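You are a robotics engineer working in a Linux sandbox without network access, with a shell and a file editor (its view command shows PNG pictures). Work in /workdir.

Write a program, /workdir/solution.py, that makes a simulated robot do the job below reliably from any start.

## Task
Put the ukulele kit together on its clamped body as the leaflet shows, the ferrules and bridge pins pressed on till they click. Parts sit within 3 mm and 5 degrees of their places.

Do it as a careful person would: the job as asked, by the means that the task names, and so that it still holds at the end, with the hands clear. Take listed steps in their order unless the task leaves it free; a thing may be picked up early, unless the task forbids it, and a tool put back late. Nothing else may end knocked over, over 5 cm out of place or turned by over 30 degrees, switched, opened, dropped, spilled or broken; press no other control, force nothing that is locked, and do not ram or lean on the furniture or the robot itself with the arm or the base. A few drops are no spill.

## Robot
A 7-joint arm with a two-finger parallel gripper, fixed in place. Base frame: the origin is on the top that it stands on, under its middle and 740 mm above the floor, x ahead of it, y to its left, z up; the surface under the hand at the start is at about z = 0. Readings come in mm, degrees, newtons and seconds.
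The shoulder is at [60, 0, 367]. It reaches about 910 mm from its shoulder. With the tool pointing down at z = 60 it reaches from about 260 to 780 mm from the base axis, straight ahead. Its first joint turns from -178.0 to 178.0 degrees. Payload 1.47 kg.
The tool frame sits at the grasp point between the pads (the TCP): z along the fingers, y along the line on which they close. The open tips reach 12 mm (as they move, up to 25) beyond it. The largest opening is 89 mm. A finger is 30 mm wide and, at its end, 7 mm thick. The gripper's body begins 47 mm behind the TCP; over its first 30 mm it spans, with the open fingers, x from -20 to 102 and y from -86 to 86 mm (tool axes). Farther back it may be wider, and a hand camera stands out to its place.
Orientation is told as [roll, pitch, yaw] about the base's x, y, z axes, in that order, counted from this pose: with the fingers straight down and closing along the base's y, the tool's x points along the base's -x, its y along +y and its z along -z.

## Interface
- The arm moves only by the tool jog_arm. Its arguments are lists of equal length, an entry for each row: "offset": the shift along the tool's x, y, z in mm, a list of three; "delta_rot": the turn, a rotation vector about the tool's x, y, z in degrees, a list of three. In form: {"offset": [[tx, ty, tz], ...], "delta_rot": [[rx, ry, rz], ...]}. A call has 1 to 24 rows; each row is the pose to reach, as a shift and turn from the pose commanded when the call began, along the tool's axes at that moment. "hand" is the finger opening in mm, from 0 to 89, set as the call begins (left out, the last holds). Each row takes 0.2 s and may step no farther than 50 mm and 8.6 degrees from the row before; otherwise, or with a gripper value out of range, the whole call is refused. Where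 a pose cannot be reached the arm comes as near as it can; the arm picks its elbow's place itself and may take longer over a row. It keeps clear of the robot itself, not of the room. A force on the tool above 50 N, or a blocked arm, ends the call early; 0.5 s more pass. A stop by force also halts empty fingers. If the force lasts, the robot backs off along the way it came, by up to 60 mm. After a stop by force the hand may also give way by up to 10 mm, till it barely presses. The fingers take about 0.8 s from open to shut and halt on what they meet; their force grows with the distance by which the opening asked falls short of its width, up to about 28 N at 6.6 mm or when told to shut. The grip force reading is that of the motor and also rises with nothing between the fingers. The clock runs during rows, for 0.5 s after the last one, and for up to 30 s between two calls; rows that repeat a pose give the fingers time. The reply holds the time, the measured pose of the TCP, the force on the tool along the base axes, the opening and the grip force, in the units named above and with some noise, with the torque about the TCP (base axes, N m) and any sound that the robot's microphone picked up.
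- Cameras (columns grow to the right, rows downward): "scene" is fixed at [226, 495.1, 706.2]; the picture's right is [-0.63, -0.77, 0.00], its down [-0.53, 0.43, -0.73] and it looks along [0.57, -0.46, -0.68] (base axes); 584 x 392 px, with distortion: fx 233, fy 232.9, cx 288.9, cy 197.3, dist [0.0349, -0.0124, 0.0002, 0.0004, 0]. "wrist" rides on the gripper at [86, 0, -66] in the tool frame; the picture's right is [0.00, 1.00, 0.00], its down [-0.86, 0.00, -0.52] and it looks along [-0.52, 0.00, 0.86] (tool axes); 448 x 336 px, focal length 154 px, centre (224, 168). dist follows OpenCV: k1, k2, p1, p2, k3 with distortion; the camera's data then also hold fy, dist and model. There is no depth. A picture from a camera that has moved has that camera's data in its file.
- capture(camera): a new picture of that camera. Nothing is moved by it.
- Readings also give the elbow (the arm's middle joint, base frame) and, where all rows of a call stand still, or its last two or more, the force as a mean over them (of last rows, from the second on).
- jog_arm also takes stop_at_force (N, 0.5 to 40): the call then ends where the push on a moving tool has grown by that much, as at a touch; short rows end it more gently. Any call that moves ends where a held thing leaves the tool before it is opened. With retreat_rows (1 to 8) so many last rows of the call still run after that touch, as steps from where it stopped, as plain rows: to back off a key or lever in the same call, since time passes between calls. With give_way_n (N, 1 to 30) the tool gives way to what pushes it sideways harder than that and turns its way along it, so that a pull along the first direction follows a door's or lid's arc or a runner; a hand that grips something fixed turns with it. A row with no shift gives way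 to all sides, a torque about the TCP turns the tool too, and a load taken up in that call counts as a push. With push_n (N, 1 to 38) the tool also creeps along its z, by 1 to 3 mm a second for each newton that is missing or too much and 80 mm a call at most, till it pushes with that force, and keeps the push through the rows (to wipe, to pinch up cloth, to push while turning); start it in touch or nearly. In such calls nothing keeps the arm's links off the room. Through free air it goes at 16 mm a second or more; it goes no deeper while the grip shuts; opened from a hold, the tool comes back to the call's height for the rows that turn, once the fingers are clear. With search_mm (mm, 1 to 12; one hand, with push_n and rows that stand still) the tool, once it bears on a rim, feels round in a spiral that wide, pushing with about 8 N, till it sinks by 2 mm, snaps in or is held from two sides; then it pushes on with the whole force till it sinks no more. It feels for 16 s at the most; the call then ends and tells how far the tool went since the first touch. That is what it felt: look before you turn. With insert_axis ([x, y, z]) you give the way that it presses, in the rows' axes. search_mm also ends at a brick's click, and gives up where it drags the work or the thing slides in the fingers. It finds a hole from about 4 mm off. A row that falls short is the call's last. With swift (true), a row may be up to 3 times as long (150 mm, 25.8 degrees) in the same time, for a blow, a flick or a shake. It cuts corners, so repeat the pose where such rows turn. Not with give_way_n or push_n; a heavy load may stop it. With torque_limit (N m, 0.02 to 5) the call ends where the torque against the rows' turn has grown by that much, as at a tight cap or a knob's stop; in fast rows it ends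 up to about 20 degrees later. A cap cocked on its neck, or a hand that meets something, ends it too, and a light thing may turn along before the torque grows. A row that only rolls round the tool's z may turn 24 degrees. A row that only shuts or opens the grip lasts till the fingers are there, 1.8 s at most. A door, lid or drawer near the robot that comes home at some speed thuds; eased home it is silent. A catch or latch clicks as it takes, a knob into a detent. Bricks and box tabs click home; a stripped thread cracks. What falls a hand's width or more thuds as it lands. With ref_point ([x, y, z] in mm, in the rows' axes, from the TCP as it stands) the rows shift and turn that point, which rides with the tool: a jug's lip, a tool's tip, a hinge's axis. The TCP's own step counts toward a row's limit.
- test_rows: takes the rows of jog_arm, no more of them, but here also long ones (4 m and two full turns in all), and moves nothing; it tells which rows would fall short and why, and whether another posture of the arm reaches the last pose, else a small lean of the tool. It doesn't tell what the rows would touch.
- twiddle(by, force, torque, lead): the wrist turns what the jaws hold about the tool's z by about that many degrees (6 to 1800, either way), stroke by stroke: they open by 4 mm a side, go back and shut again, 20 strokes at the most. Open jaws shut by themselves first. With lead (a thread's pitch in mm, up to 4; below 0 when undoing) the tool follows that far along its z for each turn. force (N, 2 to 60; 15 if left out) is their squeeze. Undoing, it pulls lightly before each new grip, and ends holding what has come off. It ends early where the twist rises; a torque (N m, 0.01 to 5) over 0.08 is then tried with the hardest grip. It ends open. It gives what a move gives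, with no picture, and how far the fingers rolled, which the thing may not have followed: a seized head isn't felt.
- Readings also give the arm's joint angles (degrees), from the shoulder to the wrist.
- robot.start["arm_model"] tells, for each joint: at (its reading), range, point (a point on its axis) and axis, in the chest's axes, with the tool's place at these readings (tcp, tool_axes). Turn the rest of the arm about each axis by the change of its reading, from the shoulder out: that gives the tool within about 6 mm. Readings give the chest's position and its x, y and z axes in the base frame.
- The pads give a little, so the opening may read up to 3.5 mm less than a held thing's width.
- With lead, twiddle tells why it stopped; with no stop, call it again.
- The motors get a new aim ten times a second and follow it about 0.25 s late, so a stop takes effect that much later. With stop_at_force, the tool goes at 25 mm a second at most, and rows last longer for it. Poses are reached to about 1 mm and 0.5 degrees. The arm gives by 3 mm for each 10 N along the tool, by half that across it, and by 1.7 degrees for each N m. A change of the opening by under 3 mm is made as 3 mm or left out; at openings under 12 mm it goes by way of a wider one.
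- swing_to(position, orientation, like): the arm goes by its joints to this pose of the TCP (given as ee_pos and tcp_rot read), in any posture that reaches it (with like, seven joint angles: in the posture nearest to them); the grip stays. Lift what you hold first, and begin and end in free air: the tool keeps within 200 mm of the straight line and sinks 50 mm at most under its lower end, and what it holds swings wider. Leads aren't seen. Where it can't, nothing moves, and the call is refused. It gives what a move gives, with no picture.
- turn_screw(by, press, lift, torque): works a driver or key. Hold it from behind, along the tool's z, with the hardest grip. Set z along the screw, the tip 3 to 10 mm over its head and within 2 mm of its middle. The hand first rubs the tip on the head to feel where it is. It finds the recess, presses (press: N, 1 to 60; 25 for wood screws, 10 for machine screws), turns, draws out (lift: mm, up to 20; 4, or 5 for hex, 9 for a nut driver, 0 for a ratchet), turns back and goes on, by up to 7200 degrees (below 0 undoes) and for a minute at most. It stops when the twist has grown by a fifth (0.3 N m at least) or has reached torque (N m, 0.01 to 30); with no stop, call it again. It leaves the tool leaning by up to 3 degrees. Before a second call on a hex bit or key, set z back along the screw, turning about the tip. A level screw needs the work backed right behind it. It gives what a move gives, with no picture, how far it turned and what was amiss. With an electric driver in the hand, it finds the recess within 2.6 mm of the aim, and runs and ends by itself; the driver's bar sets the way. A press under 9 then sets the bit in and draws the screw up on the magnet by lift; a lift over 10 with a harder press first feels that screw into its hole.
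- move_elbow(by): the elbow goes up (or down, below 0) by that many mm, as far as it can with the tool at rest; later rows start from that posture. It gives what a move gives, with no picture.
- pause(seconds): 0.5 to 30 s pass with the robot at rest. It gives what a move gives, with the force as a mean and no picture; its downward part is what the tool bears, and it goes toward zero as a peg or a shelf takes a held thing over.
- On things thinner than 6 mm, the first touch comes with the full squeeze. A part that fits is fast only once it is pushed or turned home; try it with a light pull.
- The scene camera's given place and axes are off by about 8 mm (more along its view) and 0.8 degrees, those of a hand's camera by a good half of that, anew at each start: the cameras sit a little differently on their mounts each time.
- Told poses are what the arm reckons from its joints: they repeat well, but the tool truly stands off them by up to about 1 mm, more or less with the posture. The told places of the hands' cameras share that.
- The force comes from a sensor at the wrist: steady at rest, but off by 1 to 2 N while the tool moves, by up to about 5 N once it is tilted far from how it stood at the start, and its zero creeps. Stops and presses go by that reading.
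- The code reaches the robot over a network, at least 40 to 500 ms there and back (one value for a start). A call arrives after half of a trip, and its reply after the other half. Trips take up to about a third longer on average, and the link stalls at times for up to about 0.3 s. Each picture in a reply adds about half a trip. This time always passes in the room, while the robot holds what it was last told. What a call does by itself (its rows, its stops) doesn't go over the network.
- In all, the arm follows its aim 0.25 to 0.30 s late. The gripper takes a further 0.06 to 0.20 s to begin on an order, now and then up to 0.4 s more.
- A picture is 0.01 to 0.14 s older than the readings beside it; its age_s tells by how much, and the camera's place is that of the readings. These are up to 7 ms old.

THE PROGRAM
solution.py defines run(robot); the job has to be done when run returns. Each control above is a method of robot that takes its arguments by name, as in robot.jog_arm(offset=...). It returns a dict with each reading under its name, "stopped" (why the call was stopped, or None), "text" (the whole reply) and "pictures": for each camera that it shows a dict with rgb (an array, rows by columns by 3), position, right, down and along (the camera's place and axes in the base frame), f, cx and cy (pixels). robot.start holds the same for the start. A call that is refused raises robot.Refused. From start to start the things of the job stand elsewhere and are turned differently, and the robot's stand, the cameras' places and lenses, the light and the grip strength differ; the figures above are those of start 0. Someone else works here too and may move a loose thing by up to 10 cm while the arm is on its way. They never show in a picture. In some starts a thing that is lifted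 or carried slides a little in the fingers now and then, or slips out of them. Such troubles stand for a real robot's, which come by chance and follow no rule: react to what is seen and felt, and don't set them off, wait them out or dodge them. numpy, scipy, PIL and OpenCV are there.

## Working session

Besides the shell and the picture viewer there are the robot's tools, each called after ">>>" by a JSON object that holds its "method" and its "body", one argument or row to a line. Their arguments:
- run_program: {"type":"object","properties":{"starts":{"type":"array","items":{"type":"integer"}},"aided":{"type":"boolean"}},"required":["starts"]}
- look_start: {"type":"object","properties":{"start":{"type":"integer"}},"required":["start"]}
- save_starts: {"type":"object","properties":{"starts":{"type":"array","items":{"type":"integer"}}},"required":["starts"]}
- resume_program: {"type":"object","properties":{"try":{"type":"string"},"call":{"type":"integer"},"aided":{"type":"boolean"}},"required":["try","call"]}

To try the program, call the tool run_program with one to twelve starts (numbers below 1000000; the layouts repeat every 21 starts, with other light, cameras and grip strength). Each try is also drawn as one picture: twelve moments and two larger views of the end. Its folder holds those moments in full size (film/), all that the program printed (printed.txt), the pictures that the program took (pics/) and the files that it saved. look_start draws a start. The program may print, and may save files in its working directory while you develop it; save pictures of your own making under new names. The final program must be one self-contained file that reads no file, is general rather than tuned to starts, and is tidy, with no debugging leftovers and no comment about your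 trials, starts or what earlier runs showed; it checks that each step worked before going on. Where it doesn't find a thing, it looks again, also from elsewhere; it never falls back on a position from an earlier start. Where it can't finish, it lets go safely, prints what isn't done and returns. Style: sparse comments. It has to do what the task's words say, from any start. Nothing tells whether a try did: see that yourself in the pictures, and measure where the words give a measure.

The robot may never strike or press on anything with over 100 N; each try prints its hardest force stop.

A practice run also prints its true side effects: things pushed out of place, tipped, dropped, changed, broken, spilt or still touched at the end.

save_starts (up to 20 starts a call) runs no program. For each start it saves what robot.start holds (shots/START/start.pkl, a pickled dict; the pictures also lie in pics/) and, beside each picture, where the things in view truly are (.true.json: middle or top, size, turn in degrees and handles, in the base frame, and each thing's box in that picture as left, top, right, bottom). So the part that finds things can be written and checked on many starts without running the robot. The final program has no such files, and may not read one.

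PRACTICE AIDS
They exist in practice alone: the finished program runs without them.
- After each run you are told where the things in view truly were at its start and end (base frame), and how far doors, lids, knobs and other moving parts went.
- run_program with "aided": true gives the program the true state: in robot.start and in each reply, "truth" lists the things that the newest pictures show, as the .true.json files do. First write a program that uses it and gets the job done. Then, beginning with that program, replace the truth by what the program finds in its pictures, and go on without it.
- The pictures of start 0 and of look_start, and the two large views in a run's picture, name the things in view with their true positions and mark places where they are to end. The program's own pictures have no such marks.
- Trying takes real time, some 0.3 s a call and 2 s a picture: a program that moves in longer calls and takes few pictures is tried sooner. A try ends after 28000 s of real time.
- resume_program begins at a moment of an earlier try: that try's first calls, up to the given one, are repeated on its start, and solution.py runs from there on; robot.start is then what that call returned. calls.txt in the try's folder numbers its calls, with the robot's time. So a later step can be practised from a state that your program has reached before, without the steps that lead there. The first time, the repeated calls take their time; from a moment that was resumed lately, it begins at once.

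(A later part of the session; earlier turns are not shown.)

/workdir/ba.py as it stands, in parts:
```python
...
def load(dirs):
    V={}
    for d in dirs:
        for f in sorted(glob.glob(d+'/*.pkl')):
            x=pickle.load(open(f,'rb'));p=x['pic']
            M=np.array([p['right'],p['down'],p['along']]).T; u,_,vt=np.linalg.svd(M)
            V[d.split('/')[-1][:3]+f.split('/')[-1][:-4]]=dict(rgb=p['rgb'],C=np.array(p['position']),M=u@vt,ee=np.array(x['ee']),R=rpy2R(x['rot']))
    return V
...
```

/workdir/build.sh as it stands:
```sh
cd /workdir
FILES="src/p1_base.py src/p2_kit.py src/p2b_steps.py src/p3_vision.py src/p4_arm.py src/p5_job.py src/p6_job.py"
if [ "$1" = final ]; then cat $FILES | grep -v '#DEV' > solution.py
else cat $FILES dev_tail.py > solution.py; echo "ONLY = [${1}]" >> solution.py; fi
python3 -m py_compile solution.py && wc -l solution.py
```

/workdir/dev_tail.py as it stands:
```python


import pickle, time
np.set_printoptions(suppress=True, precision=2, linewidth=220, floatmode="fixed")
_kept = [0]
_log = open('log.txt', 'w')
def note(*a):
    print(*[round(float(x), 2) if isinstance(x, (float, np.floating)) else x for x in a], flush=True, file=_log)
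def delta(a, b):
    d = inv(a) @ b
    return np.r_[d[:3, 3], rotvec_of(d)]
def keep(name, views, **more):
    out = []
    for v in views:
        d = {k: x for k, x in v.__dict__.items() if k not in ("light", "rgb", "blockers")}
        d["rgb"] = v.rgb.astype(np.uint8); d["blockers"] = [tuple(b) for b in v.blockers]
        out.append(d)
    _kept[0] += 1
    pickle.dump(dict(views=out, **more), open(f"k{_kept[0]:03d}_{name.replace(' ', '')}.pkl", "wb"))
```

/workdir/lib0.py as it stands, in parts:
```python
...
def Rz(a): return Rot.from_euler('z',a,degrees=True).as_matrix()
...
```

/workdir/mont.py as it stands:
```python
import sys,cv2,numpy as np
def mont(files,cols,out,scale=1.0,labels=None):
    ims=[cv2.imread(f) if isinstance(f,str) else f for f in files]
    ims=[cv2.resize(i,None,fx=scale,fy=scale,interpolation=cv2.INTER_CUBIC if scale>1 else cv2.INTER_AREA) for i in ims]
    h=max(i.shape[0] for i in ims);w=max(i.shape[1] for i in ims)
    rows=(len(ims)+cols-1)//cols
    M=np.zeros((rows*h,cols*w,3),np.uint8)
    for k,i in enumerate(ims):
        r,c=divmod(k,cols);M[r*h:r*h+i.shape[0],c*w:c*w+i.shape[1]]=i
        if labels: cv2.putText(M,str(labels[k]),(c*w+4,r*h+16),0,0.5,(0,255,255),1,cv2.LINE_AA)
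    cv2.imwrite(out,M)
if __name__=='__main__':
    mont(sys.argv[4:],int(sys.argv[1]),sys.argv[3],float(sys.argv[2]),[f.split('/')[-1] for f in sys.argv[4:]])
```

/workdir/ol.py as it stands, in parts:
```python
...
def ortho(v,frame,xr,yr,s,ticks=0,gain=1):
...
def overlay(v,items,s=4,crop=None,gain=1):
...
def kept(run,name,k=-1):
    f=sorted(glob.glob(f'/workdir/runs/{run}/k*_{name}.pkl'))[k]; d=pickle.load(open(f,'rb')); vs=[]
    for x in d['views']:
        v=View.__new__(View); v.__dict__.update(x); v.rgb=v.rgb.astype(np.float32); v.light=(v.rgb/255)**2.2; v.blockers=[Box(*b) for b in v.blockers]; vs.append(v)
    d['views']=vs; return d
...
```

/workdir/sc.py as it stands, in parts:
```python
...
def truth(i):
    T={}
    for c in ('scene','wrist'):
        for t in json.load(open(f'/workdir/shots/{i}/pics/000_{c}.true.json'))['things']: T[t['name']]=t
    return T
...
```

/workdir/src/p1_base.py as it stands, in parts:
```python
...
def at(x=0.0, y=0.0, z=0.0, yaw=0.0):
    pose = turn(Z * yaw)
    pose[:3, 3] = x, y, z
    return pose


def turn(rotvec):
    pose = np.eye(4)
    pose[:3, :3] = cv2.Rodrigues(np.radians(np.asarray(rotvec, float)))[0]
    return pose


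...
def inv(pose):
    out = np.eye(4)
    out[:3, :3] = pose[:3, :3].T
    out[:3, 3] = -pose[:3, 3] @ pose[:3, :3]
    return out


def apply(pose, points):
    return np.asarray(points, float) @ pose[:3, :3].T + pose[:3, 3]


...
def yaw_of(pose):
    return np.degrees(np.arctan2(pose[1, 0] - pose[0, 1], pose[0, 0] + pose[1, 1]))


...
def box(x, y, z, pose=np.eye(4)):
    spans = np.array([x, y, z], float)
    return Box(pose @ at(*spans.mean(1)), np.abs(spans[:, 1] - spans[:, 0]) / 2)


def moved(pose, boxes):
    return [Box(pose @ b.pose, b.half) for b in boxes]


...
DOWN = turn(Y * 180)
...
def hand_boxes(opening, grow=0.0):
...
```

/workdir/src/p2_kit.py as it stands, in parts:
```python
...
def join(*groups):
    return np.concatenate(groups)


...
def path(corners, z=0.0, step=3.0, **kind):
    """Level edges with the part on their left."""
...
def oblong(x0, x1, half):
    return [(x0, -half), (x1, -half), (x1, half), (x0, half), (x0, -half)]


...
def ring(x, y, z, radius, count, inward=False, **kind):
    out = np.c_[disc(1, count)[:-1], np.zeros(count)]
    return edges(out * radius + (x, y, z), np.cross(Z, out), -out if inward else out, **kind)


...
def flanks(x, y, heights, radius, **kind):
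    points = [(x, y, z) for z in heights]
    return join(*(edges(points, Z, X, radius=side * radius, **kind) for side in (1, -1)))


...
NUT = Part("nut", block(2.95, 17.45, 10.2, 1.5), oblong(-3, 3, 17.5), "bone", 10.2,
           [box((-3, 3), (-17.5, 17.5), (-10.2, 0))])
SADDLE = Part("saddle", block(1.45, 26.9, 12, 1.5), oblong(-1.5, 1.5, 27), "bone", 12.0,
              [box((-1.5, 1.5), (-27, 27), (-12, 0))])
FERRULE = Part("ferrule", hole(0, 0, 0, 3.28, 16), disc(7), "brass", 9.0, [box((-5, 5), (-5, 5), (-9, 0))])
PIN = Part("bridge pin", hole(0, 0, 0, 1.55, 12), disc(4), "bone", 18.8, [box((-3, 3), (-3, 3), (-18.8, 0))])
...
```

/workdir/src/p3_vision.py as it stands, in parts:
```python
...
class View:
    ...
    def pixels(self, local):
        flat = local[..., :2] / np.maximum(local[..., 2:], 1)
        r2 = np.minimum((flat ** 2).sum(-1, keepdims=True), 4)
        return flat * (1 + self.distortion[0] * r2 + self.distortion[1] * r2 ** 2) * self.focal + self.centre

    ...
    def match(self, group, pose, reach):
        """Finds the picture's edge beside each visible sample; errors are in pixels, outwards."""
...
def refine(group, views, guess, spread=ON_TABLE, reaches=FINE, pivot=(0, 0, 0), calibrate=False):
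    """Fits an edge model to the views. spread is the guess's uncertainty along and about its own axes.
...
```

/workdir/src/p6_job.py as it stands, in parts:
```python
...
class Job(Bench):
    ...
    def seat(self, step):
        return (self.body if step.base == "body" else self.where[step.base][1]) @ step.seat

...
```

```bash
cd /workdir; sed 's/Grip(x=[^)]*)//; s/  */ /g; s/\[ /[/g' runs/013_start3/log.txt | cut -c1-150 | awk '/=====/{p=($2!="ferrule"||$3=="1")&&!($3=="pin"&&$4>2)} p' | grep -v '^at\|^lifted\|^source'
```

```text
===== neck 42.2
choose neck 0.37 0 0 [47.99 456.06 58.47 43.24 -0.00 -0.01] [45.79 315.32 77.94 44.29 0.00 0.02]
closed 38.6 28.1 [-0.50 -0.10 0.40] [0.00 0.00 0.00 0.00 0.00 0.00]
in hand 0.92 184 [0.04 0.04 0.09 0.18 0.08 0.02] [0.04 0.44 -0.01 0.03 0.08 0.11] at [105.10 -0.32 12.95]
in hand 0.92 184 [0.04 0.03 0.11 0.17 0.08 0.02] [-0.00 0.49 0.44 0.07 -0.16 0.11] at [105.06 -0.37 12.49]
socket 0.98 63 [0.11 0.24 0.42 0.10 0.10 0.17] [0.07 0.24 0.31 0.01 -0.01 -0.09]
settled [0.03 -0.06 0.21 -0.11 -0.23 -0.14] [-0.40 0.00 -1.40]
down 4 [0.20 -0.16 0.52 -0.11 -0.13 -0.14] [-0.30 -0.20 0.40] [-0.05, -0.11, 0.08] stopped in row 7: []
down 8 [0.23 -0.16 0.71 -0.11 -0.23 -0.14] [-0.30 -0.40 0.50] [0.04, -0.13, 0.08] stopped in row 5: []
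in hand 0.87 184 [0.04 0.04 0.10 0.17 0.08 0.03] [-0.03 0.16 -0.28 0.06 0.21 0.10] at [105.03 -0.53 12.78]
press 3 0.2 [0.00 0.00 2.00] []
press 10 0.2 [-0.10 0.20 1.00] []
seated 0.91 [-0.33 -0.05 0.01 -0.00 -0.05 -0.10]
===== ferrule 1 120.9
choose ferrule 1 0.01 195 0 [-35.64 374.15 40.76 175.94 0.01 -0.02] [58.31 451.92 86.59 181.68 0.02 -0.02]
item 1.0 32 [0.16 0.14 0.10 0.10 0.10 0.10] [-0.13 -0.07 0.00 0.00 0.00 0.00]
closed 13.3 27.9 [-0.20 -0.10 0.30] [0.00 0.00 0.00 0.00 0.00 0.00]
in hand 1.0 16 [0.17 0.14 0.10 0.10 0.10 0.01] [-0.13 0.19 -0.00 0.00 0.00 -0.00] at [0.09 -0.15 18.94]
in hand 1.0 16 [0.16 0.14 0.10 0.10 0.10 0.01] [-0.04 0.15 -0.00 0.00 0.00 -0.00] at [-0.02 -0.13 18.94]
socket 0.94 187 [0.20 0.16 0.22 0.09 0.09 0.10] [-0.12 0.26 0.66 0.01 -0.01 0.02]
settled [0.24 0.08 0.25 0.10 0.06 -0.22] [-0.20 -0.30 0.30]
down 4 [-0.06 0.08 0.85 0.10 0.06 -0.22] [-0.20 -0.10 1.30] [0.02, -0.03, -0.01] stopped in row 19: []
down 8 [0.04 0.08 0.85 0.10 0.06 -0.22] [-0.40 -0.30 1.30] [0.01, -0.04, 0.0] stopped in row 5: []
down 14 [-0.46 0.78 0.25 0.10 0.06 -0.22] [-0.40 -0.40 1.50] [0.04, -0.03, 0.0] stopped in row 7: []
down 20 [-1.02 1.11 -2.05 0.20 0.24 -0.32] [-2.10 -4.30 15.20] [-0.04, 0.01, 0.0] None []
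down 25 [-1.56 1.18 -2.95 0.10 0.06 -0.32] [-6.70 -11.50 32.60] [-0.28, 0.12, 0.01] None []
down 30 [-1.13 1.16 -2.65 0.05 -0.02 -0.22] [-0.30 -0.40 1.90] [0.02, 0.02, -0.01] stopped in row 8: []
down 35 [-2.46 2.18 -2.95 0.10 0.06 -0.32] [-6.00 -9.10 26.70] [-0.26, 0.1, -0.03] None []
in hand 0.33 12 [0.37 0.44 0.10 0.10 0.10 0.01] [-0.92 -2.17 0.00 -0.00 -0.00 0.00] at [-0.30 -2.47 18.95]
press 3 0.85 [0.00 -0.10 1.00] []
press 10 0.93 [0.40 -0.80 1.80] []
press 20 0.73 [-1.40 -0.40 2.40] []
press 30 -0.37 [-1.20 -1.50 3.30] ['heard: snap']
seated 0.62 [-0.51 -0.63 -0.00 0.00 0.00 0.00]
===== fretboard 509.5
choose fretboard 0.07 0 0 [63.62 289.38 38.01 202.04 -0.00 0.05] [41.84 295.67 90.97 228.15 0.01 -0.03]
closed 40.2 27.7 [0.10 0.10 1.30] [0.01 0.10 -0.10 0.00 0.00 0.00]
in hand 0.86 316 [0.04 0.04 0.06 0.16 0.05 0.03] [0.11 -0.14 -0.07 0.04 0.01 0.04] at [-8.69 -0.18 20.30]
in hand 0.9 316 [0.05 0.04 0.07 0.15 0.05 0.03] [0.20 -0.13 -0.11 0.05 -0.12 0.02] at [-8.77 -0.16 20.35]
socket 0.9 91 [0.17 0.24 0.41 0.10 0.09 0.09] [-0.40 0.10 -0.68 -0.00 -0.03 -0.23]
settled [-0.07 0.55 -0.09 0.11 0.03 0.15] [0.30 -0.10 0.30]
down 4 [-0.36 0.85 4.71 0.11 0.03 0.15] [0.00 0.60 1.10] [0.05, 0.05, -0.03] stopped in row 5: []
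down 8 [0.24 -0.15 1.01 0.11 0.03 0.15] [0.40 0.00 0.70] [0.01, 0.04, -0.01] stopped in row 6: []
in hand 0.9 316 [0.05 0.04 0.07 0.16 0.05 0.03] [-0.05 0.02 0.05 0.02 0.11 -0.03] at [-8.72 -0.14 20.29]
press 3 1.2 [0.00 0.00 0.90] []
press 10 1.2 [-0.30 -0.30 1.20] []
seated 0.86 [0.13 -0.01 0.28 0.00 -0.12 0.15]
===== nut 577.2
choose nut 0.36 180 0 [-36.31 452.97 43.90 281.60 0.02 -0.00] [53.39 369.41 96.55 306.60 -0.03 -0.01]
item 0.97 116 [0.05 0.25 0.10 0.10 0.10 0.18] [0.05 0.01 0.00 -0.00 -0.00 0.00]
closed 5.9 26.9 [0.30 0.00 0.80] [0.00 0.00 0.00 0.00 0.00 0.00]
in hand 0.78 9 [0.34 0.28 0.10 0.10 0.10 0.98] [0.16 1.36 0.00 -0.00 -0.00 0.04] at [-1.55 -0.02 20.83]
in hand 1.0 17 [0.31 0.26 0.10 0.10 0.10 0.98] [0.23 0.50 -0.00 -0.01 0.00 0.05] at [-0.68 -0.09 20.84]
socket 0.68 454 [0.10 0.08 0.07 0.08 0.03 0.04] [-0.54 1.37 0.13 -0.12 -0.18 0.03]
settled [0.20 0.10 -0.06 -0.01 0.04 0.02] [0.00 -0.10 0.50]
down 4 [0.70 -0.40 0.34 -0.01 0.04 0.02] [0.10 0.10 0.90] [0.02, 0.06, -0.01] stopped in row 9: []
down 8 [0.50 -0.20 0.34 -0.01 0.04 0.02] [0.10 -0.20 1.30] [0.03, 0.05, 0.0] stopped in row 5: []
in hand 1.0 17 [0.30 0.26 0.10 0.10 0.10 0.98] [0.01 0.02 -0.01 -0.01 0.00 0.02] at [-0.69 -0.10 20.85]
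press 3 0.19 [0.00 -0.10 1.20] []
press 10 0.19 [0.00 -0.50 1.60] []
seated 1.0 [0.67 -0.25 0.01 -0.00 -0.01 0.02]
===== rosette 646.4
choose rosette 0.01 60 0 [79.39 446.53 30.21 253.61 0.00 0.00] [12.40 225.37 88.32 257.67 -0.00 -0.02]
closed 53.8 27.9 [-0.10 -0.60 3.20] [0.18 0.36 -0.10 -0.20 -0.00 -0.00]
in hand 0.96 46 [0.12 0.12 0.10 0.10 0.10 0.01] [-0.29 -0.19 0.02 0.00 -0.05 0.00] at [0.32 -0.11 19.01]
in hand 0.88 48 [0.15 0.13 0.09 0.10 0.09 0.01] [-0.40 -0.32 0.05 -0.01 -0.07 0.00] at [0.43 -0.24 18.98]
socket 0.92 348 [0.06 0.06 0.10 0.06 0.03 0.07] [-0.17 -0.06 0.23 -0.00 0.06 -0.00]
settled [-0.37 -0.29 -0.49 -0.01 -0.26 -0.08] [-0.10 0.00 0.70]
down 4 [-0.27 -0.39 0.61 -0.01 -0.26 -0.08] [0.00 0.00 0.80] [0.04, 0.03, -0.02] stopped in row 11: []
down 8 [-0.37 -0.19 0.61 -0.01 -0.26 -0.08] [-0.10 0.00 0.60] [0.03, 0.02, -0.01] stopped in row 3: []
in hand 0.85 48 [0.13 0.12 0.09 0.10 0.09 0.01] [0.13 -0.03 0.05 0.00 -0.06 0.00] at [0.30 -0.27 18.93]
press 3 1.24 [0.10 -0.20 1.30] []
press 10 1.14 [0.10 -0.20 1.30] []
seated 0.92 [1.18 -0.25 -0.02 -0.00 0.03 0.00]
===== bridge 716.4
choose bridge 0.09 0 0 [91.22 444.41 27.64 160.80 0.00 0.00] [-14.92 227.94 92.31 195.00 0.02 -0.00]
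closed 29.2 28.1 [0.20 0.00 1.00] [0.00 -0.00 -0.10 0.00 -0.10 0.00]
in hand 0.97 145 [0.04 0.20 0.19 0.13 0.50 0.09] [-0.54 -0.53 -0.06 0.02 -0.15 0.50] at [-0.24 -0.39 17.56]
in hand 0.95 145 [0.04 0.21 0.20 0.13 0.54 0.09] [-0.55 -0.52 -0.08 0.06 -0.19 0.41] at [-0.23 -0.41 17.57]
socket 0.81 449 [0.06 0.06 0.11 0.06 0.04 0.03] [-0.04 0.10 0.52 0.03 0.03 -0.05]
settled [0.10 0.05 -0.00 0.06 -0.19 0.17] [-0.10 0.10 0.70]
down 4 [0.50 0.25 -0.00 0.06 -0.19 0.17] [0.40 0.10 1.40] [-0.02, 0.06, -0.01] stopped in row 13: []
down 8 [0.50 0.32 -0.00 -0.04 -0.19 0.17] [-0.30 0.00 1.60] [0.01, 0.04, -0.02] stopped in row 3: []
in hand 0.9 145 [0.04 0.22 0.21 0.13 0.50 0.10] [-0.01 0.02 0.05 0.01 0.23 -0.05] at [-0.21 -0.41 17.52]
press 3 -0.17 [-0.60 -0.10 1.70] []
press 10 -0.17 [-0.10 0.00 0.80] []
seated 0.96 [0.12 0.34 0.02 -0.02 -0.00 0.19]
===== bridge pin 1 790.0
choose bridge pin 1 0.01 270 0 [-37.22 326.56 41.23 192.52 0.00 -0.00] [-15.78 241.44 103.14 195.80 -0.01 0.03]
item 1.0 24 [0.15 0.18 0.10 0.10 0.10 0.10] [-0.05 0.14 -0.01 0.00 -0.00 -0.00]
closed 8.6 27.6 [-0.20 0.10 0.70] [0.00 0.00 0.00 0.00 0.00 0.00]
in hand 1.0 12 [0.17 0.21 0.10 0.10 0.10 0.01] [-0.22 -0.79 0.00 -0.00 0.00 0.00] at [8.27 -0.41 18.20]
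in hand 1.0 12 [0.13 0.19 0.10 0.10 0.10 0.01] [-0.01 -0.15 -0.00 0.00 -0.00 0.00] at [8.90 -0.20 18.21]
socket 0.96 270 [0.06 0.21 0.27 0.09 0.10 0.10] [0.04 0.41 0.12 0.02 0.00 0.09]
settled [-0.18 0.09 0.20 -0.10 0.12 -0.11] [0.00 0.10 0.90]
down 4 [-0.08 0.13 6.42 0.00 0.12 -0.11] [0.10 0.30 2.00] [0.02, 0.04, -0.03] stopped in row 8: []
down 8 [-0.18 0.19 5.00 -0.10 0.12 -0.11] [0.00 0.10 0.60] [0.0, 0.03, -0.03] stopped in row 5: []
down 14 [-0.08 0.48 -1.05 0.20 0.12 -0.11] [-0.60 0.20 1.70] [0.01, 0.01, -0.02] stopped in row 12: ['heard: snap']
in hand 1.0 12 [0.13 0.18 0.10 0.10 0.10 0.01] [0.04 0.00 -0.00 0.00 0.00 -0.00] at [8.90 -0.16 18.21]
press 3 -0.96 [0.10 -0.10 1.30] ['heard: snap']
seated 1.0 [-0.13 0.69 -0.00 0.00 -0.00 0.00]
===== bridge pin 2 862.3
choose bridge pin 2 0.01 270 0 [-43.87 337.27 41.01 199.19 0.00 0.00] [-16.74 228.00 103.13 196.76 -0.01 0.03]
item 1.0 24 [0.15 0.18 0.10 0.10 0.10 0.10] [-0.02 -0.06 -0.00 0.00 0.00 -0.00]
closed 8.6 28.0 [0.00 0.00 1.40] [0.00 -0.00 -0.20 0.00 0.00 0.00]
in hand 0.75 12 [0.19 0.28 0.10 0.10 0.10 0.01] [-0.87 -0.96 0.01 -0.00 -0.00 0.00] at [7.58 -0.42 17.77]
in hand 1.0 12 [0.13 0.18 0.10 0.10 0.10 0.01] [-0.75 0.08 -0.00 0.00 0.00 0.00] at [8.62 -0.30 17.77]
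socket 0.91 258 [0.05 0.17 0.26 0.10 0.10 0.09] [-0.03 0.38 -0.01 0.01 -0.00 0.24]
settled [-0.24 0.48 0.05 0.21 0.17 -0.06] [-0.20 0.00 0.80]
down 4 [-0.15 0.68 6.75 0.21 0.17 0.04] [-0.50 0.10 2.40] [0.05, 0.0, -0.02] stopped in row 8: []
down 8 [-0.24 0.48 5.55 0.21 0.17 -0.06] [-0.20 0.00 0.70] [0.01, -0.01, -0.02] stopped in row 5: []
down 14 [0.37 1.28 2.75 0.21 0.17 -0.06] [0.00 0.10 0.60] [0.03, 0.02, -0.02] stopped in row 9: []
down 20 [-0.13 1.18 -1.25 0.21 0.17 -0.06] [-0.40 0.00 1.40] [0.0, -0.01, -0.02] stopped in row 12: ['heard: snap']
in hand 1.0 12 [0.14 0.18 0.10 0.10 0.10 0.01] [0.18 -0.68 0.00 0.00 0.00 -0.00] at [7.94 -0.12 17.77]
press 3 -0.73 [-0.20 0.00 1.00] ['heard: snap']
seated 1.0 [-0.01 0.37 -0.00 0.00 0.00 0.00]
===== saddle 1082.5
choose saddle 0.22 0 0 [-35.51 485.33 42.12 190.72 0.01 0.00] [-11.84 225.12 98.16 101.86 -0.03 -0.01]
item 0.65 180 [0.11 0.14 0.10 0.10 0.10 0.13] [-0.98 0.48 0.03 -0.01 0.03 -0.13]
closed 53.8 27.7 [-0.10 0.40 0.80] [0.09 -0.04 -0.10 -0.10 0.10 0.00]
in hand 0.01 70 [0.11 1.50 0.10 0.10 0.10 0.24] [-0.20 0.03 -0.04 0.00 0.04 0.30] at [4.67 -0.18 17.19]
in hand 0.78 69 [0.12 1.50 0.10 0.10 0.10 0.27] [1.27 -0.07 0.00 -0.00 -0.01 -0.86] at [6.14 -0.07 17.15]
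socket 0.77 317 [0.14 0.07 0.17 0.09 0.10 0.08] [0.14 -0.15 0.01 -0.03 0.00 -0.03]
settled [0.05 -0.21 0.62 0.15 -0.06 -0.18] [0.00 0.20 0.60]
down 4 [0.15 0.29 0.92 0.15 -0.06 -0.18] [0.00 0.20 1.30] [-0.04, 0.01, -0.03] stopped in row 11: []
down 8 [0.28 0.69 0.93 0.15 -0.16 -0.18] [-0.10 -0.10 1.40] [-0.03, 0.02, -0.03] stopped in row 4: []
in hand 0.62 69 [0.13 1.50 0.10 0.10 0.10 0.33] [1.05 -0.23 -0.01 -0.02 0.00 -2.10] at [7.19 0.17 17.16]
press 3 0.56 [-0.30 0.40 1.50] []
press 10 0.46 [-0.40 0.40 2.70] []
seated 0.94 [-0.74 0.43 -0.00 0.00 0.00 0.98]
```

```bash
cd /workdir && sed 's/Grip(x=[^)]*)//; s/  */ /g; s/\[ /[/g' runs/013_start18/log.txt | cut -c1-150 | tail -14; grep -h 'snap' runs/013_start3/log.txt | grep down | cut -c1-90
```

```text
down 20 [-1.35 0.87 -1.75 0.47 0.24 0.22] [-3.90 -2.30 15.50] [-0.02, 0.12, 0.01] None []
down 25 [-1.42 0.94 -2.55 0.26 -0.00 0.32] [-12.90 -6.20 33.40] [0.0, 0.42, 0.03] None []
down 30 [-1.27 1.09 -2.35 0.26 -0.00 0.32] [-1.70 -0.50 4.20] [-0.03, 0.06, 0.01] stopped in row 8: []
down 35 [-1.94 1.50 -2.65 0.22 -0.14 0.32] [-13.50 -5.70 29.90] [-0.01, 0.32, -0.01] None []
in hand 0.14 14 [0.23 0.52 0.10 0.10 0.10 0.01] [-2.37 -0.69 -0.00 0.00 -0.00 -0.00] at [0.49 -2.48 18.30]
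press 3 0.62 [0.10 -0.10 0.70] []
press 10 0.62 [-0.60 -0.60 1.50] []
press 20 0.57 [-2.20 0.00 3.50] []
press 30 -0.63 [-1.30 -1.00 3.40] ['heard: snap']
seated 0.88 [-1.36 1.21 -0.00 0.00 0.00 0.00]
===== ferrule 2 220.8
choose ferrule 2 0.01 195 0 [-85.12 323.91 41.11 269.68 0.01 0.01] [18.50 493.73 87.10 266.57 0.03 -0.06]
source 1.0 316 [0.11 0.10 0.06 0.07 0.06 0.05] [-0.18 -0.47 -0.18 0.04 -0.02 -0.00] [111.90 -332.99 12.99]
item 0.94 32 [0.15 0.18 0.10 0.10 0.10 0.10] [0.05 0.01 0.00 0.00 -0.00 0.00]
down 14 [-0.08  0.48 -1.05  0.20  0.12 -0.11] [-0.60  0.20  1.70] [0.01, 0.01, -0.02] stop
down 20 [-0.13  1.18 -1.25  0.21  0.17 -0.06] [-0.40  0.00  1.40] [0.0, -0.01, -0.02] stop
down 14 [-0.17  0.80 -0.75 -0.18 -0.20  0.20] [-1.80  0.10  6.20] [0.01, 0.05, -0.01] stop
down 14 [ 0.06 -0.16 -0.78 -0.22  0.06  0.13] [0.30 0.20 0.90] [-0.03, 0.0, 0.0] stopped i
```

View /workdir/runs/013_start3/film.png

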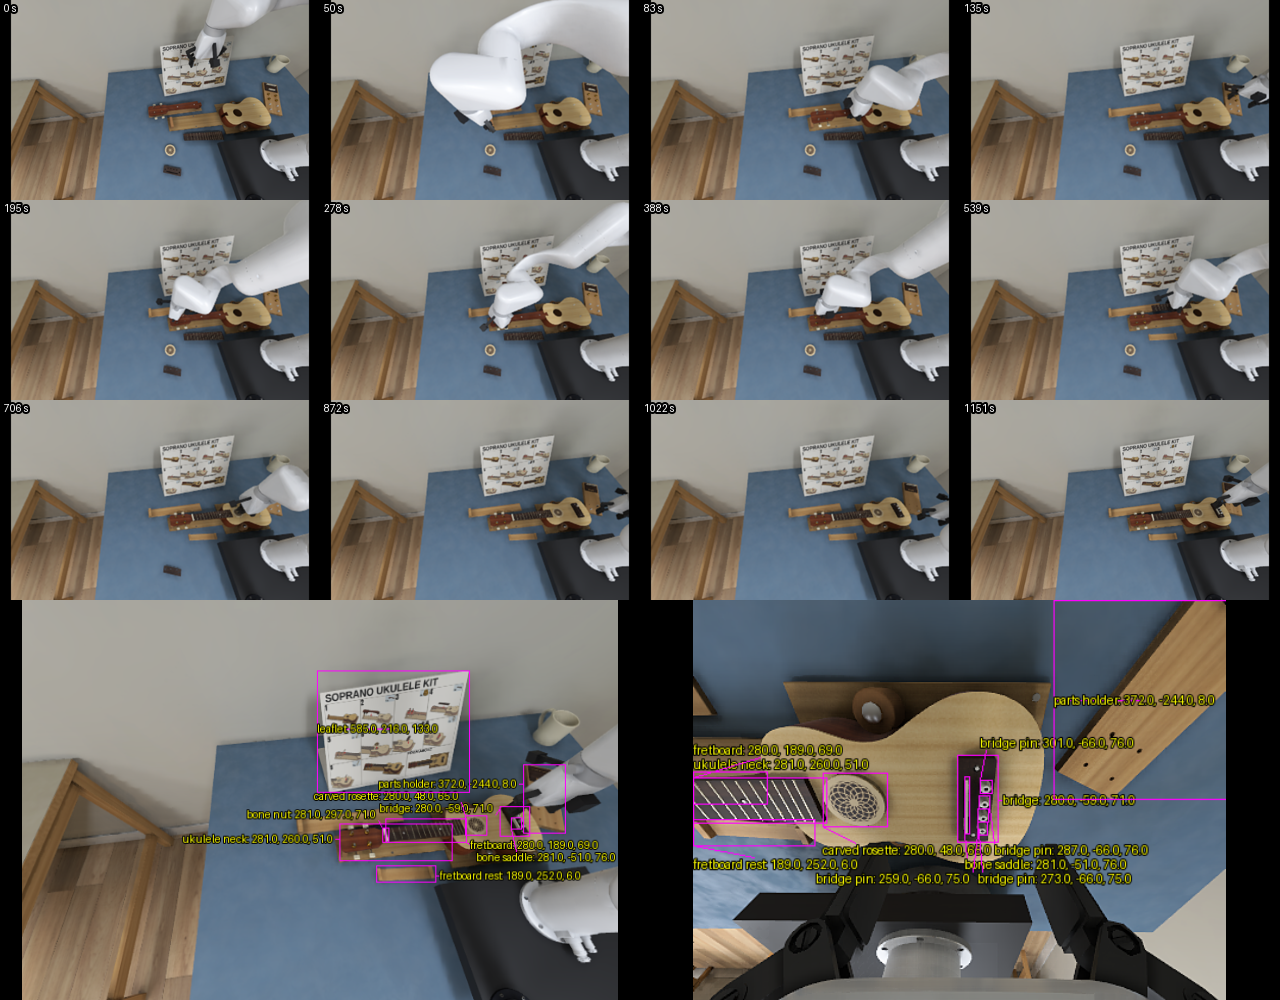

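```bash
cd /workdir && cat > t2.py <<'E'
from ol import *
r='013_start3'; ims=[]
def around(v,p,w=70,h=52):
    c=v.pixels(apply(inv(v.pose),p)); return (c[0]-w/2,c[1]-h/2,w,h)
for n,part in (('ferrule2',FERRULE),('bridgepin1',PIN),('nut',NUT),('saddle',SADDLE)):
    a=kept(r,n+'_src'); b=kept(r,n+'_closed'); c=kept(r,n+'_sock')
    s=4 if part is SADDLE else 8; w,h=(100,80) if part is SADDLE else (50,40)
    if part is NUT: s,w,h=5,80,64
    for v in a['views']: ims.append(overlay(v,[(part.edges,a['pose'])],s,around(v,a['pose'][:3,3]-3*Z,w,h),1.4))
    for v in (b['views'][0],c['views'][1]): P=v.tool@b['held']; ims.append(overlay(v,[(part.edges,P)],s,around(v,P[:3,3]-3*Z,w,h),1.4))
mont(ims,4,'v/a.png',1)
E
python3 t2.py
```

```text
(no output)
```

View /workdir/v/a.png

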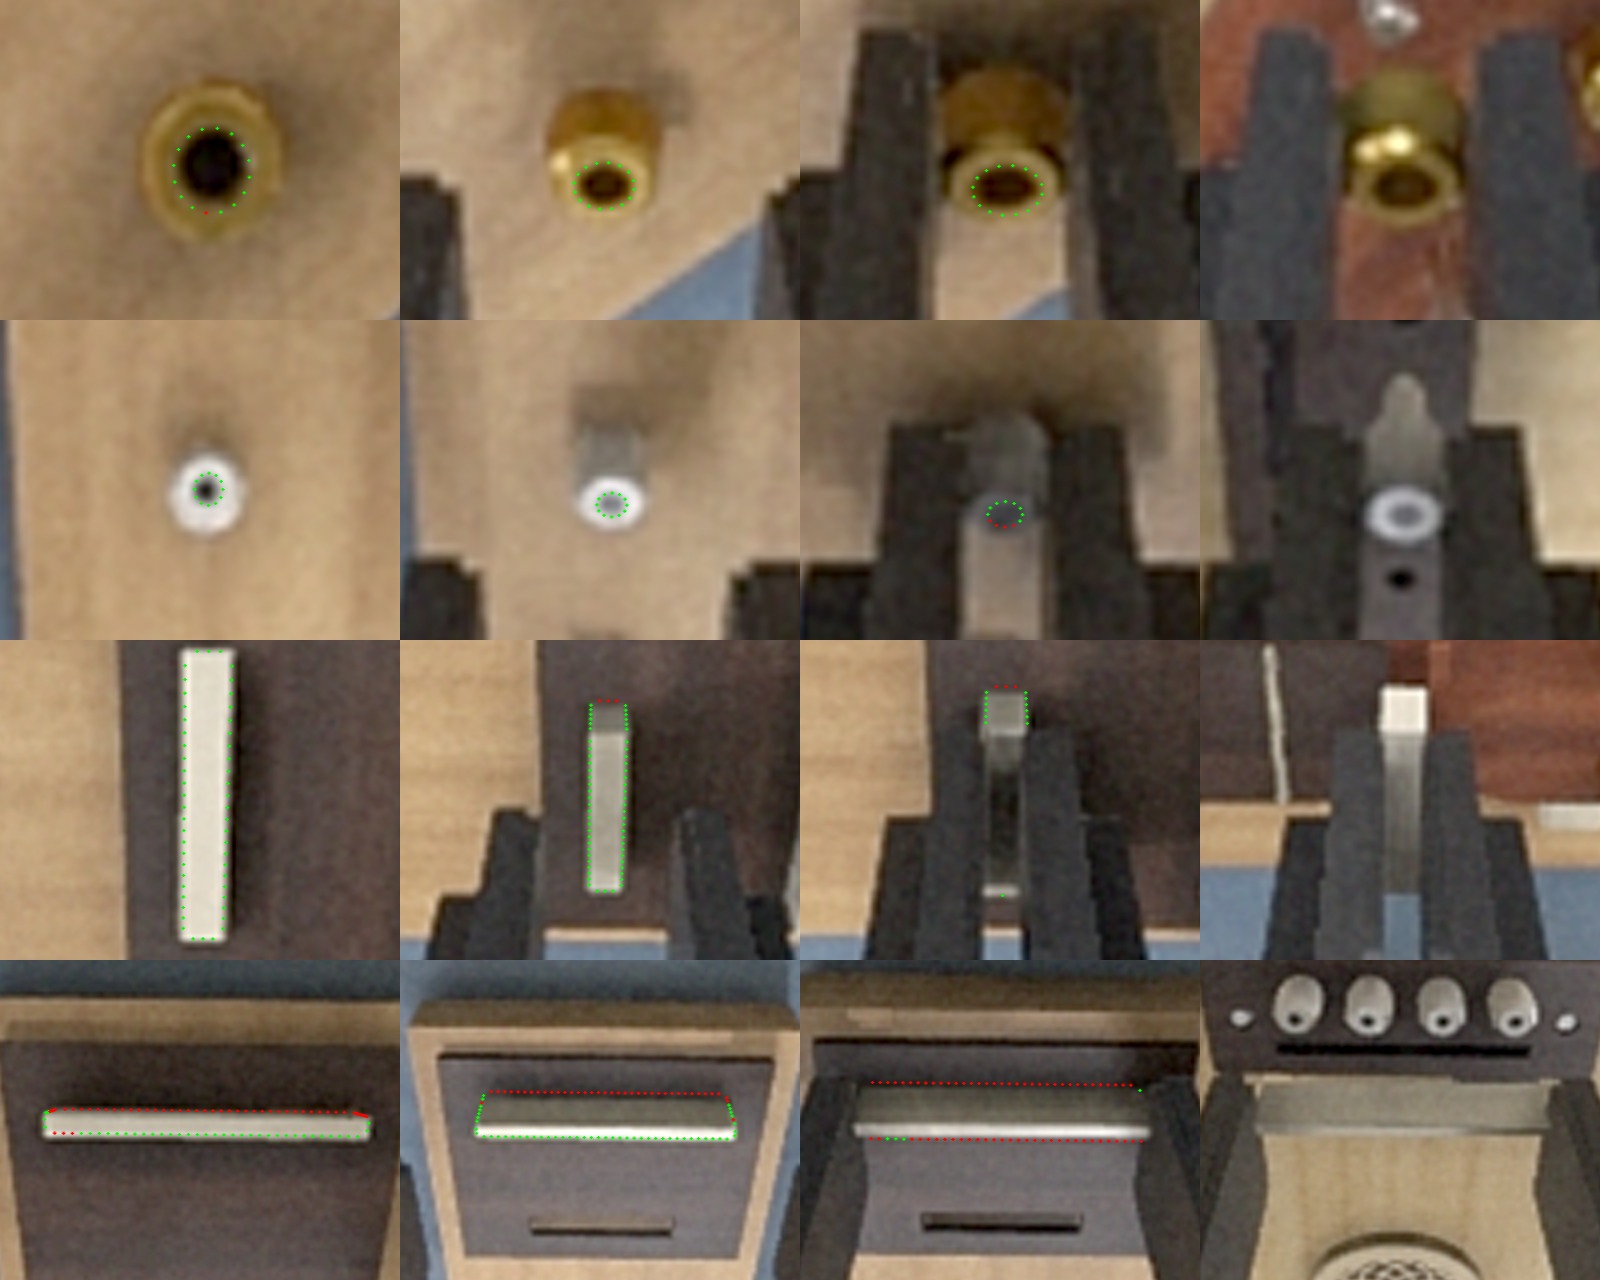

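```bash
cd /workdir
cat > t2.py <<'E'
from ol import *
r='013_start3'
def scan(name,build,values,views,pose,spread=(.5,.5,.001,.001,.001,.001)):
    out=[]
    for val in values:
        g=build(val); e=[]
        for v,P in zip(views,pose):
            m=v.match(g,P,1.5)
            if m is not None: e+=list(m.error[m.weight>.5])
        out.append((val,round(float(np.median(e)),2) if e else None,len(e)))
    print(name,out)
for n,part in (('ferrule',FERRULE),('bridgepin',PIN)):
    V=[];P=[];HV=[];HP=[]
    for k in range(1,5):
        a=kept(r,f'{n}{k}_src'); c=kept(r,f'{n}{k}_sock')
        for v in a['views']: V.append(v); P.append(refine(part.edges,[v],a['pose'],(1,1,.001,.001,.001,.001)).pose)
        for v in c['views']: v.blockers=moved(v.tool,hand_boxes(v.opening,0.3)); HV.append(v); HP.append(v.tool@c['held'])
    if part is FERRULE:
        scan('top view r',lambda x:ring(0,0,-2.5,x,24),(6.6,7,7.4),V[::2],P[::2])
        scan('far sil z',lambda x:ring(0,0,x,7,24),(-1,-2,-3,-4),V[1::2]+HV,P[1::2]+HP)
        scan('top r',lambda x:ring(0,0,0,x,24),(4.5,5,5.5,6),V[1::2]+HV,P[1::2]+HP)
        scan('bottom z',lambda x:ring(0,0,x,7,24,face=-Z),(-8,-9,-10),V[1::2]+HV,P[1::2]+HP)
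        scan('flank r',lambda x:flanks(0,0,(-4,-5,-6,-7,-8),x),(6.6,7,7.4),V[1::2],P[1::2])
    else:
        scan('top view r',lambda x:ring(0,0,0,x,24),(3.6,4,4.4),V[::2],P[::2])
        scan('far sil z',lambda x:ring(0,0,x,4.1,24),(0,-.5,-1,-2),V[1::2]+HV,P[1::2]+HP)
        scan('bottom z',lambda x:ring(0,0,x,4.1,24,face=-Z),(-8,-9,-10),V[1::2]+HV,P[1::2]+HP)
        scan('flank r',lambda x:flanks(0,0,(-2,-4,-6,-8),x),(3.8,4.2,4.6),V[1::2],P[1::2])
        scan('shank r',lambda x:flanks(0,0,(-15,-16,-17),x),(1.4,1.8,2.2),HV,HP)
        scan('tip z',lambda x:ring(0,0,x,1.2,12,face=-Z),(-18,-19,-20),HV,HP)
        ims=[ortho(v,v.tool@at(0,0,0)@inv(v.tool)@P_@at(yaw=yaw_of(inv(P_)@v.tool@DOWN))@turn(Y*90),(-8,26),(-10,10),10,2,1.3) for v,P_ in zip(HV,HP)]
        mont(ims,4,'v/a.png')
c=kept(r,'saddle_sock'); a=kept(r,'saddle_src')
for v in a['views']: v.blockers+=[box((46,108),(-36,36),(0,3.3),a['source'])]
for z in (0,-.5,-1):
  for hx in (1.2,1.5):
    f=refine(path(oblong(-hx,hx,26.9),z,1.5),a['views'],a['source']@at(96,0,12),(1,1,.001,.001,.001,1)); print(z,hx,f.share,delta(a['source']@at(96,0,12),f.pose))
E
python3 t2.py
```

```text
top view r [(6.6, -0.4, 72), (7, -0.79, 75), (7.4, -1.02, 70)]
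far sil z [(-1, -0.77, 117), (-2, -0.16, 119), (-3, -0.41, 120), (-4, -0.17, 120)]
top r [(4.5, 0.54, 153), (5, 0.08, 153), (5.5, -0.37, 151), (6, -0.81, 153)]
bottom z [(-8, 0.36, 116), (-9, -0.23, 116), (-10, -0.7, 118)]
flank r [(6.6, -0.12, 40), (7, -0.57, 40), (7.4, -1.01, 40)]
top view r [(3.6, 0.35, 62), (4, -0.21, 63), (4.4, -0.74, 64)]
far sil z [(0, -1.16, 133), (-0.5, -0.88, 133), (-1, -0.56, 132), (-2, -0.07, 131)]
bottom z [(-8, 0.14, 116), (-9, 0.05, 110), (-10, -0.36, 110)]
flank r [(3.8, 0.09, 32), (4.2, -0.36, 32), (4.6, -0.66, 28)]
shank r [(1.4, 0.7, 48), (1.8, 0.26, 48), (2.2, -0.24, 48)]
tip z [(-18, 0.31, 48), (-19, -0.28, 48), (-20, -0.95, 48)]
0 1.2 1.0 [-0.3   0.07 -0.   -0.   -0.    0.01]
0 1.5 1.0 [-0.    0.06 -0.   -0.   -0.    0.01]
-0.5 1.2 1.0 [-0.6   0.06  0.   -0.    0.    0.01]
-0.5 1.5 1.0 [-0.3   0.05  0.   -0.    0.    0.01]
-1 1.2 1.0 [-0.91  0.04  0.   -0.    0.    0.02]
-1 1.5 1.0 [-0.61  0.04  0.   -0.    0.    0.02]
```

View /workdir/v/a.png

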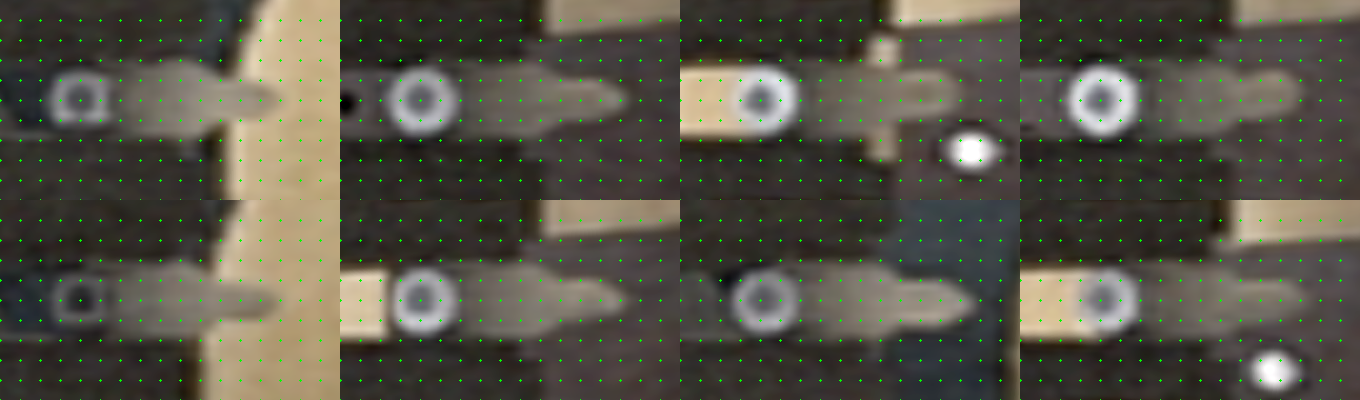

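```bash
cd /workdir && python3 - <<'E'
from sc import *
J=pickle.load(open('jig0.pkl','rb'))
names=set()
for i in range(20):
    T=truth(i); names|=set(T); o=np.array(J[i][:2]); R=Rz(J[i][2])[:2,:2]
    print(i,'base',np.round((np.array([60,0])-o)@R).astype(int),' '.join(f"{n.split()[-1]}{np.round((np.array(t['centre'][:2])-o)@R).astype(int)}{(t['yaw']-J[i][2]+180)%360-180:.0f}" for n,t in T.items() if n in ('mug','leaflet','bone saddle','parts holder')))
print(names)
for i in range(20):
    for n,t in truth(i).items():
        if 'rest' in n: print(n,t['size'],t['foot_top_z']);
E
```

```text
0 base [ 115 -245] saddle[304 193]75 holder[280 100]-15 mug[457 326]89
1 base [ 120 -213] saddle[323 186]78 leaflet[-210  339]3
2 base [ 146 -224] saddle[216 174]104 leaflet[-163  301]-4
3 base [  26 -218] saddle[310 181]65 leaflet[-190  307]5
4 base [ 154 -222] saddle[273 137]108 leaflet[-32 305]-8 holder[303  45]18 mug[444 338]90
5 base [ 290 -288] saddle[280 139]91
6 base [ 156 -222] saddle[264 206]93 leaflet[-166  289]-2 holder[268 110]3
7 base [ 154 -216] saddle[321 135]72 leaflet[-44 316]-2
8 base [ 146 -208] saddle[257 224]86
9 base [  83 -250] leaflet[-144  304]-5
10 base [ 127 -217] saddle[283 182]95
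11 base [326  52] saddle[292 -43]89 holder[ 290 -138]-1
12 base [  96 -227] saddle[287  89]99 holder[303  -5]9 mug[438 345]89
13 base [-408 -220] saddle[251  52]99 leaflet[-138  292]-4
14 base [-347 -204] saddle[259  27]126 holder[314 -51]36
15 base [  95 -242] saddle[224 167]99 leaflet[-97 288]3 holder[239  72]9
16 base [ 262 -299] saddle[232 170]112 holder[268  81]22 leaflet[-173  292]-1
17 base [   7 -235] saddle[290 133]81 leaflet[-55 312]4
18 base [ 108 -246] saddle[342 118]66 leaflet[-106  295]-5 holder[301  30]-24
19 base [  36 -234] saddle[325  21]67 mug[426 326]90 holder[287 -68]-23
{'bone saddle', 'fretboard', 'bridge pin', 'bone nut', 'brass ferrule', 'ukulele neck', 'leaflet', 'fretboard rest', 'bridge', 'carved rosette', 'parts holder', 'mug', 'neck rest'}
neck rest [325.0, 50.0, 28.0] [0.0, 28.0]
neck rest [325.0, 50.0, 28.0] [0.0, 28.0]
neck rest [325.0, 50.0, 28.0] [0.0, 28.0]
fretboard rest [150.0, 32.0, 12.0] [0.0, 12.0]
neck rest [325.0, 50.0, 28.0] [0.0, 28.0]
neck rest [325.0, 50.0, 28.0] [0.0, 28.0]
neck rest [325.0, 50.0, 28.0] [0.0, 28.0]
fretboard rest [150.0, 32.0, 12.0] [0.0, 12.0]
fretboard rest [150.0, 32.0, 12.0] [0.0, 12.0]
neck rest [325.0, 50.0, 28.0] [0.0, 28.0]
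neck rest [325.0, 50.0, 28.0] [0.0, 28.0]
```

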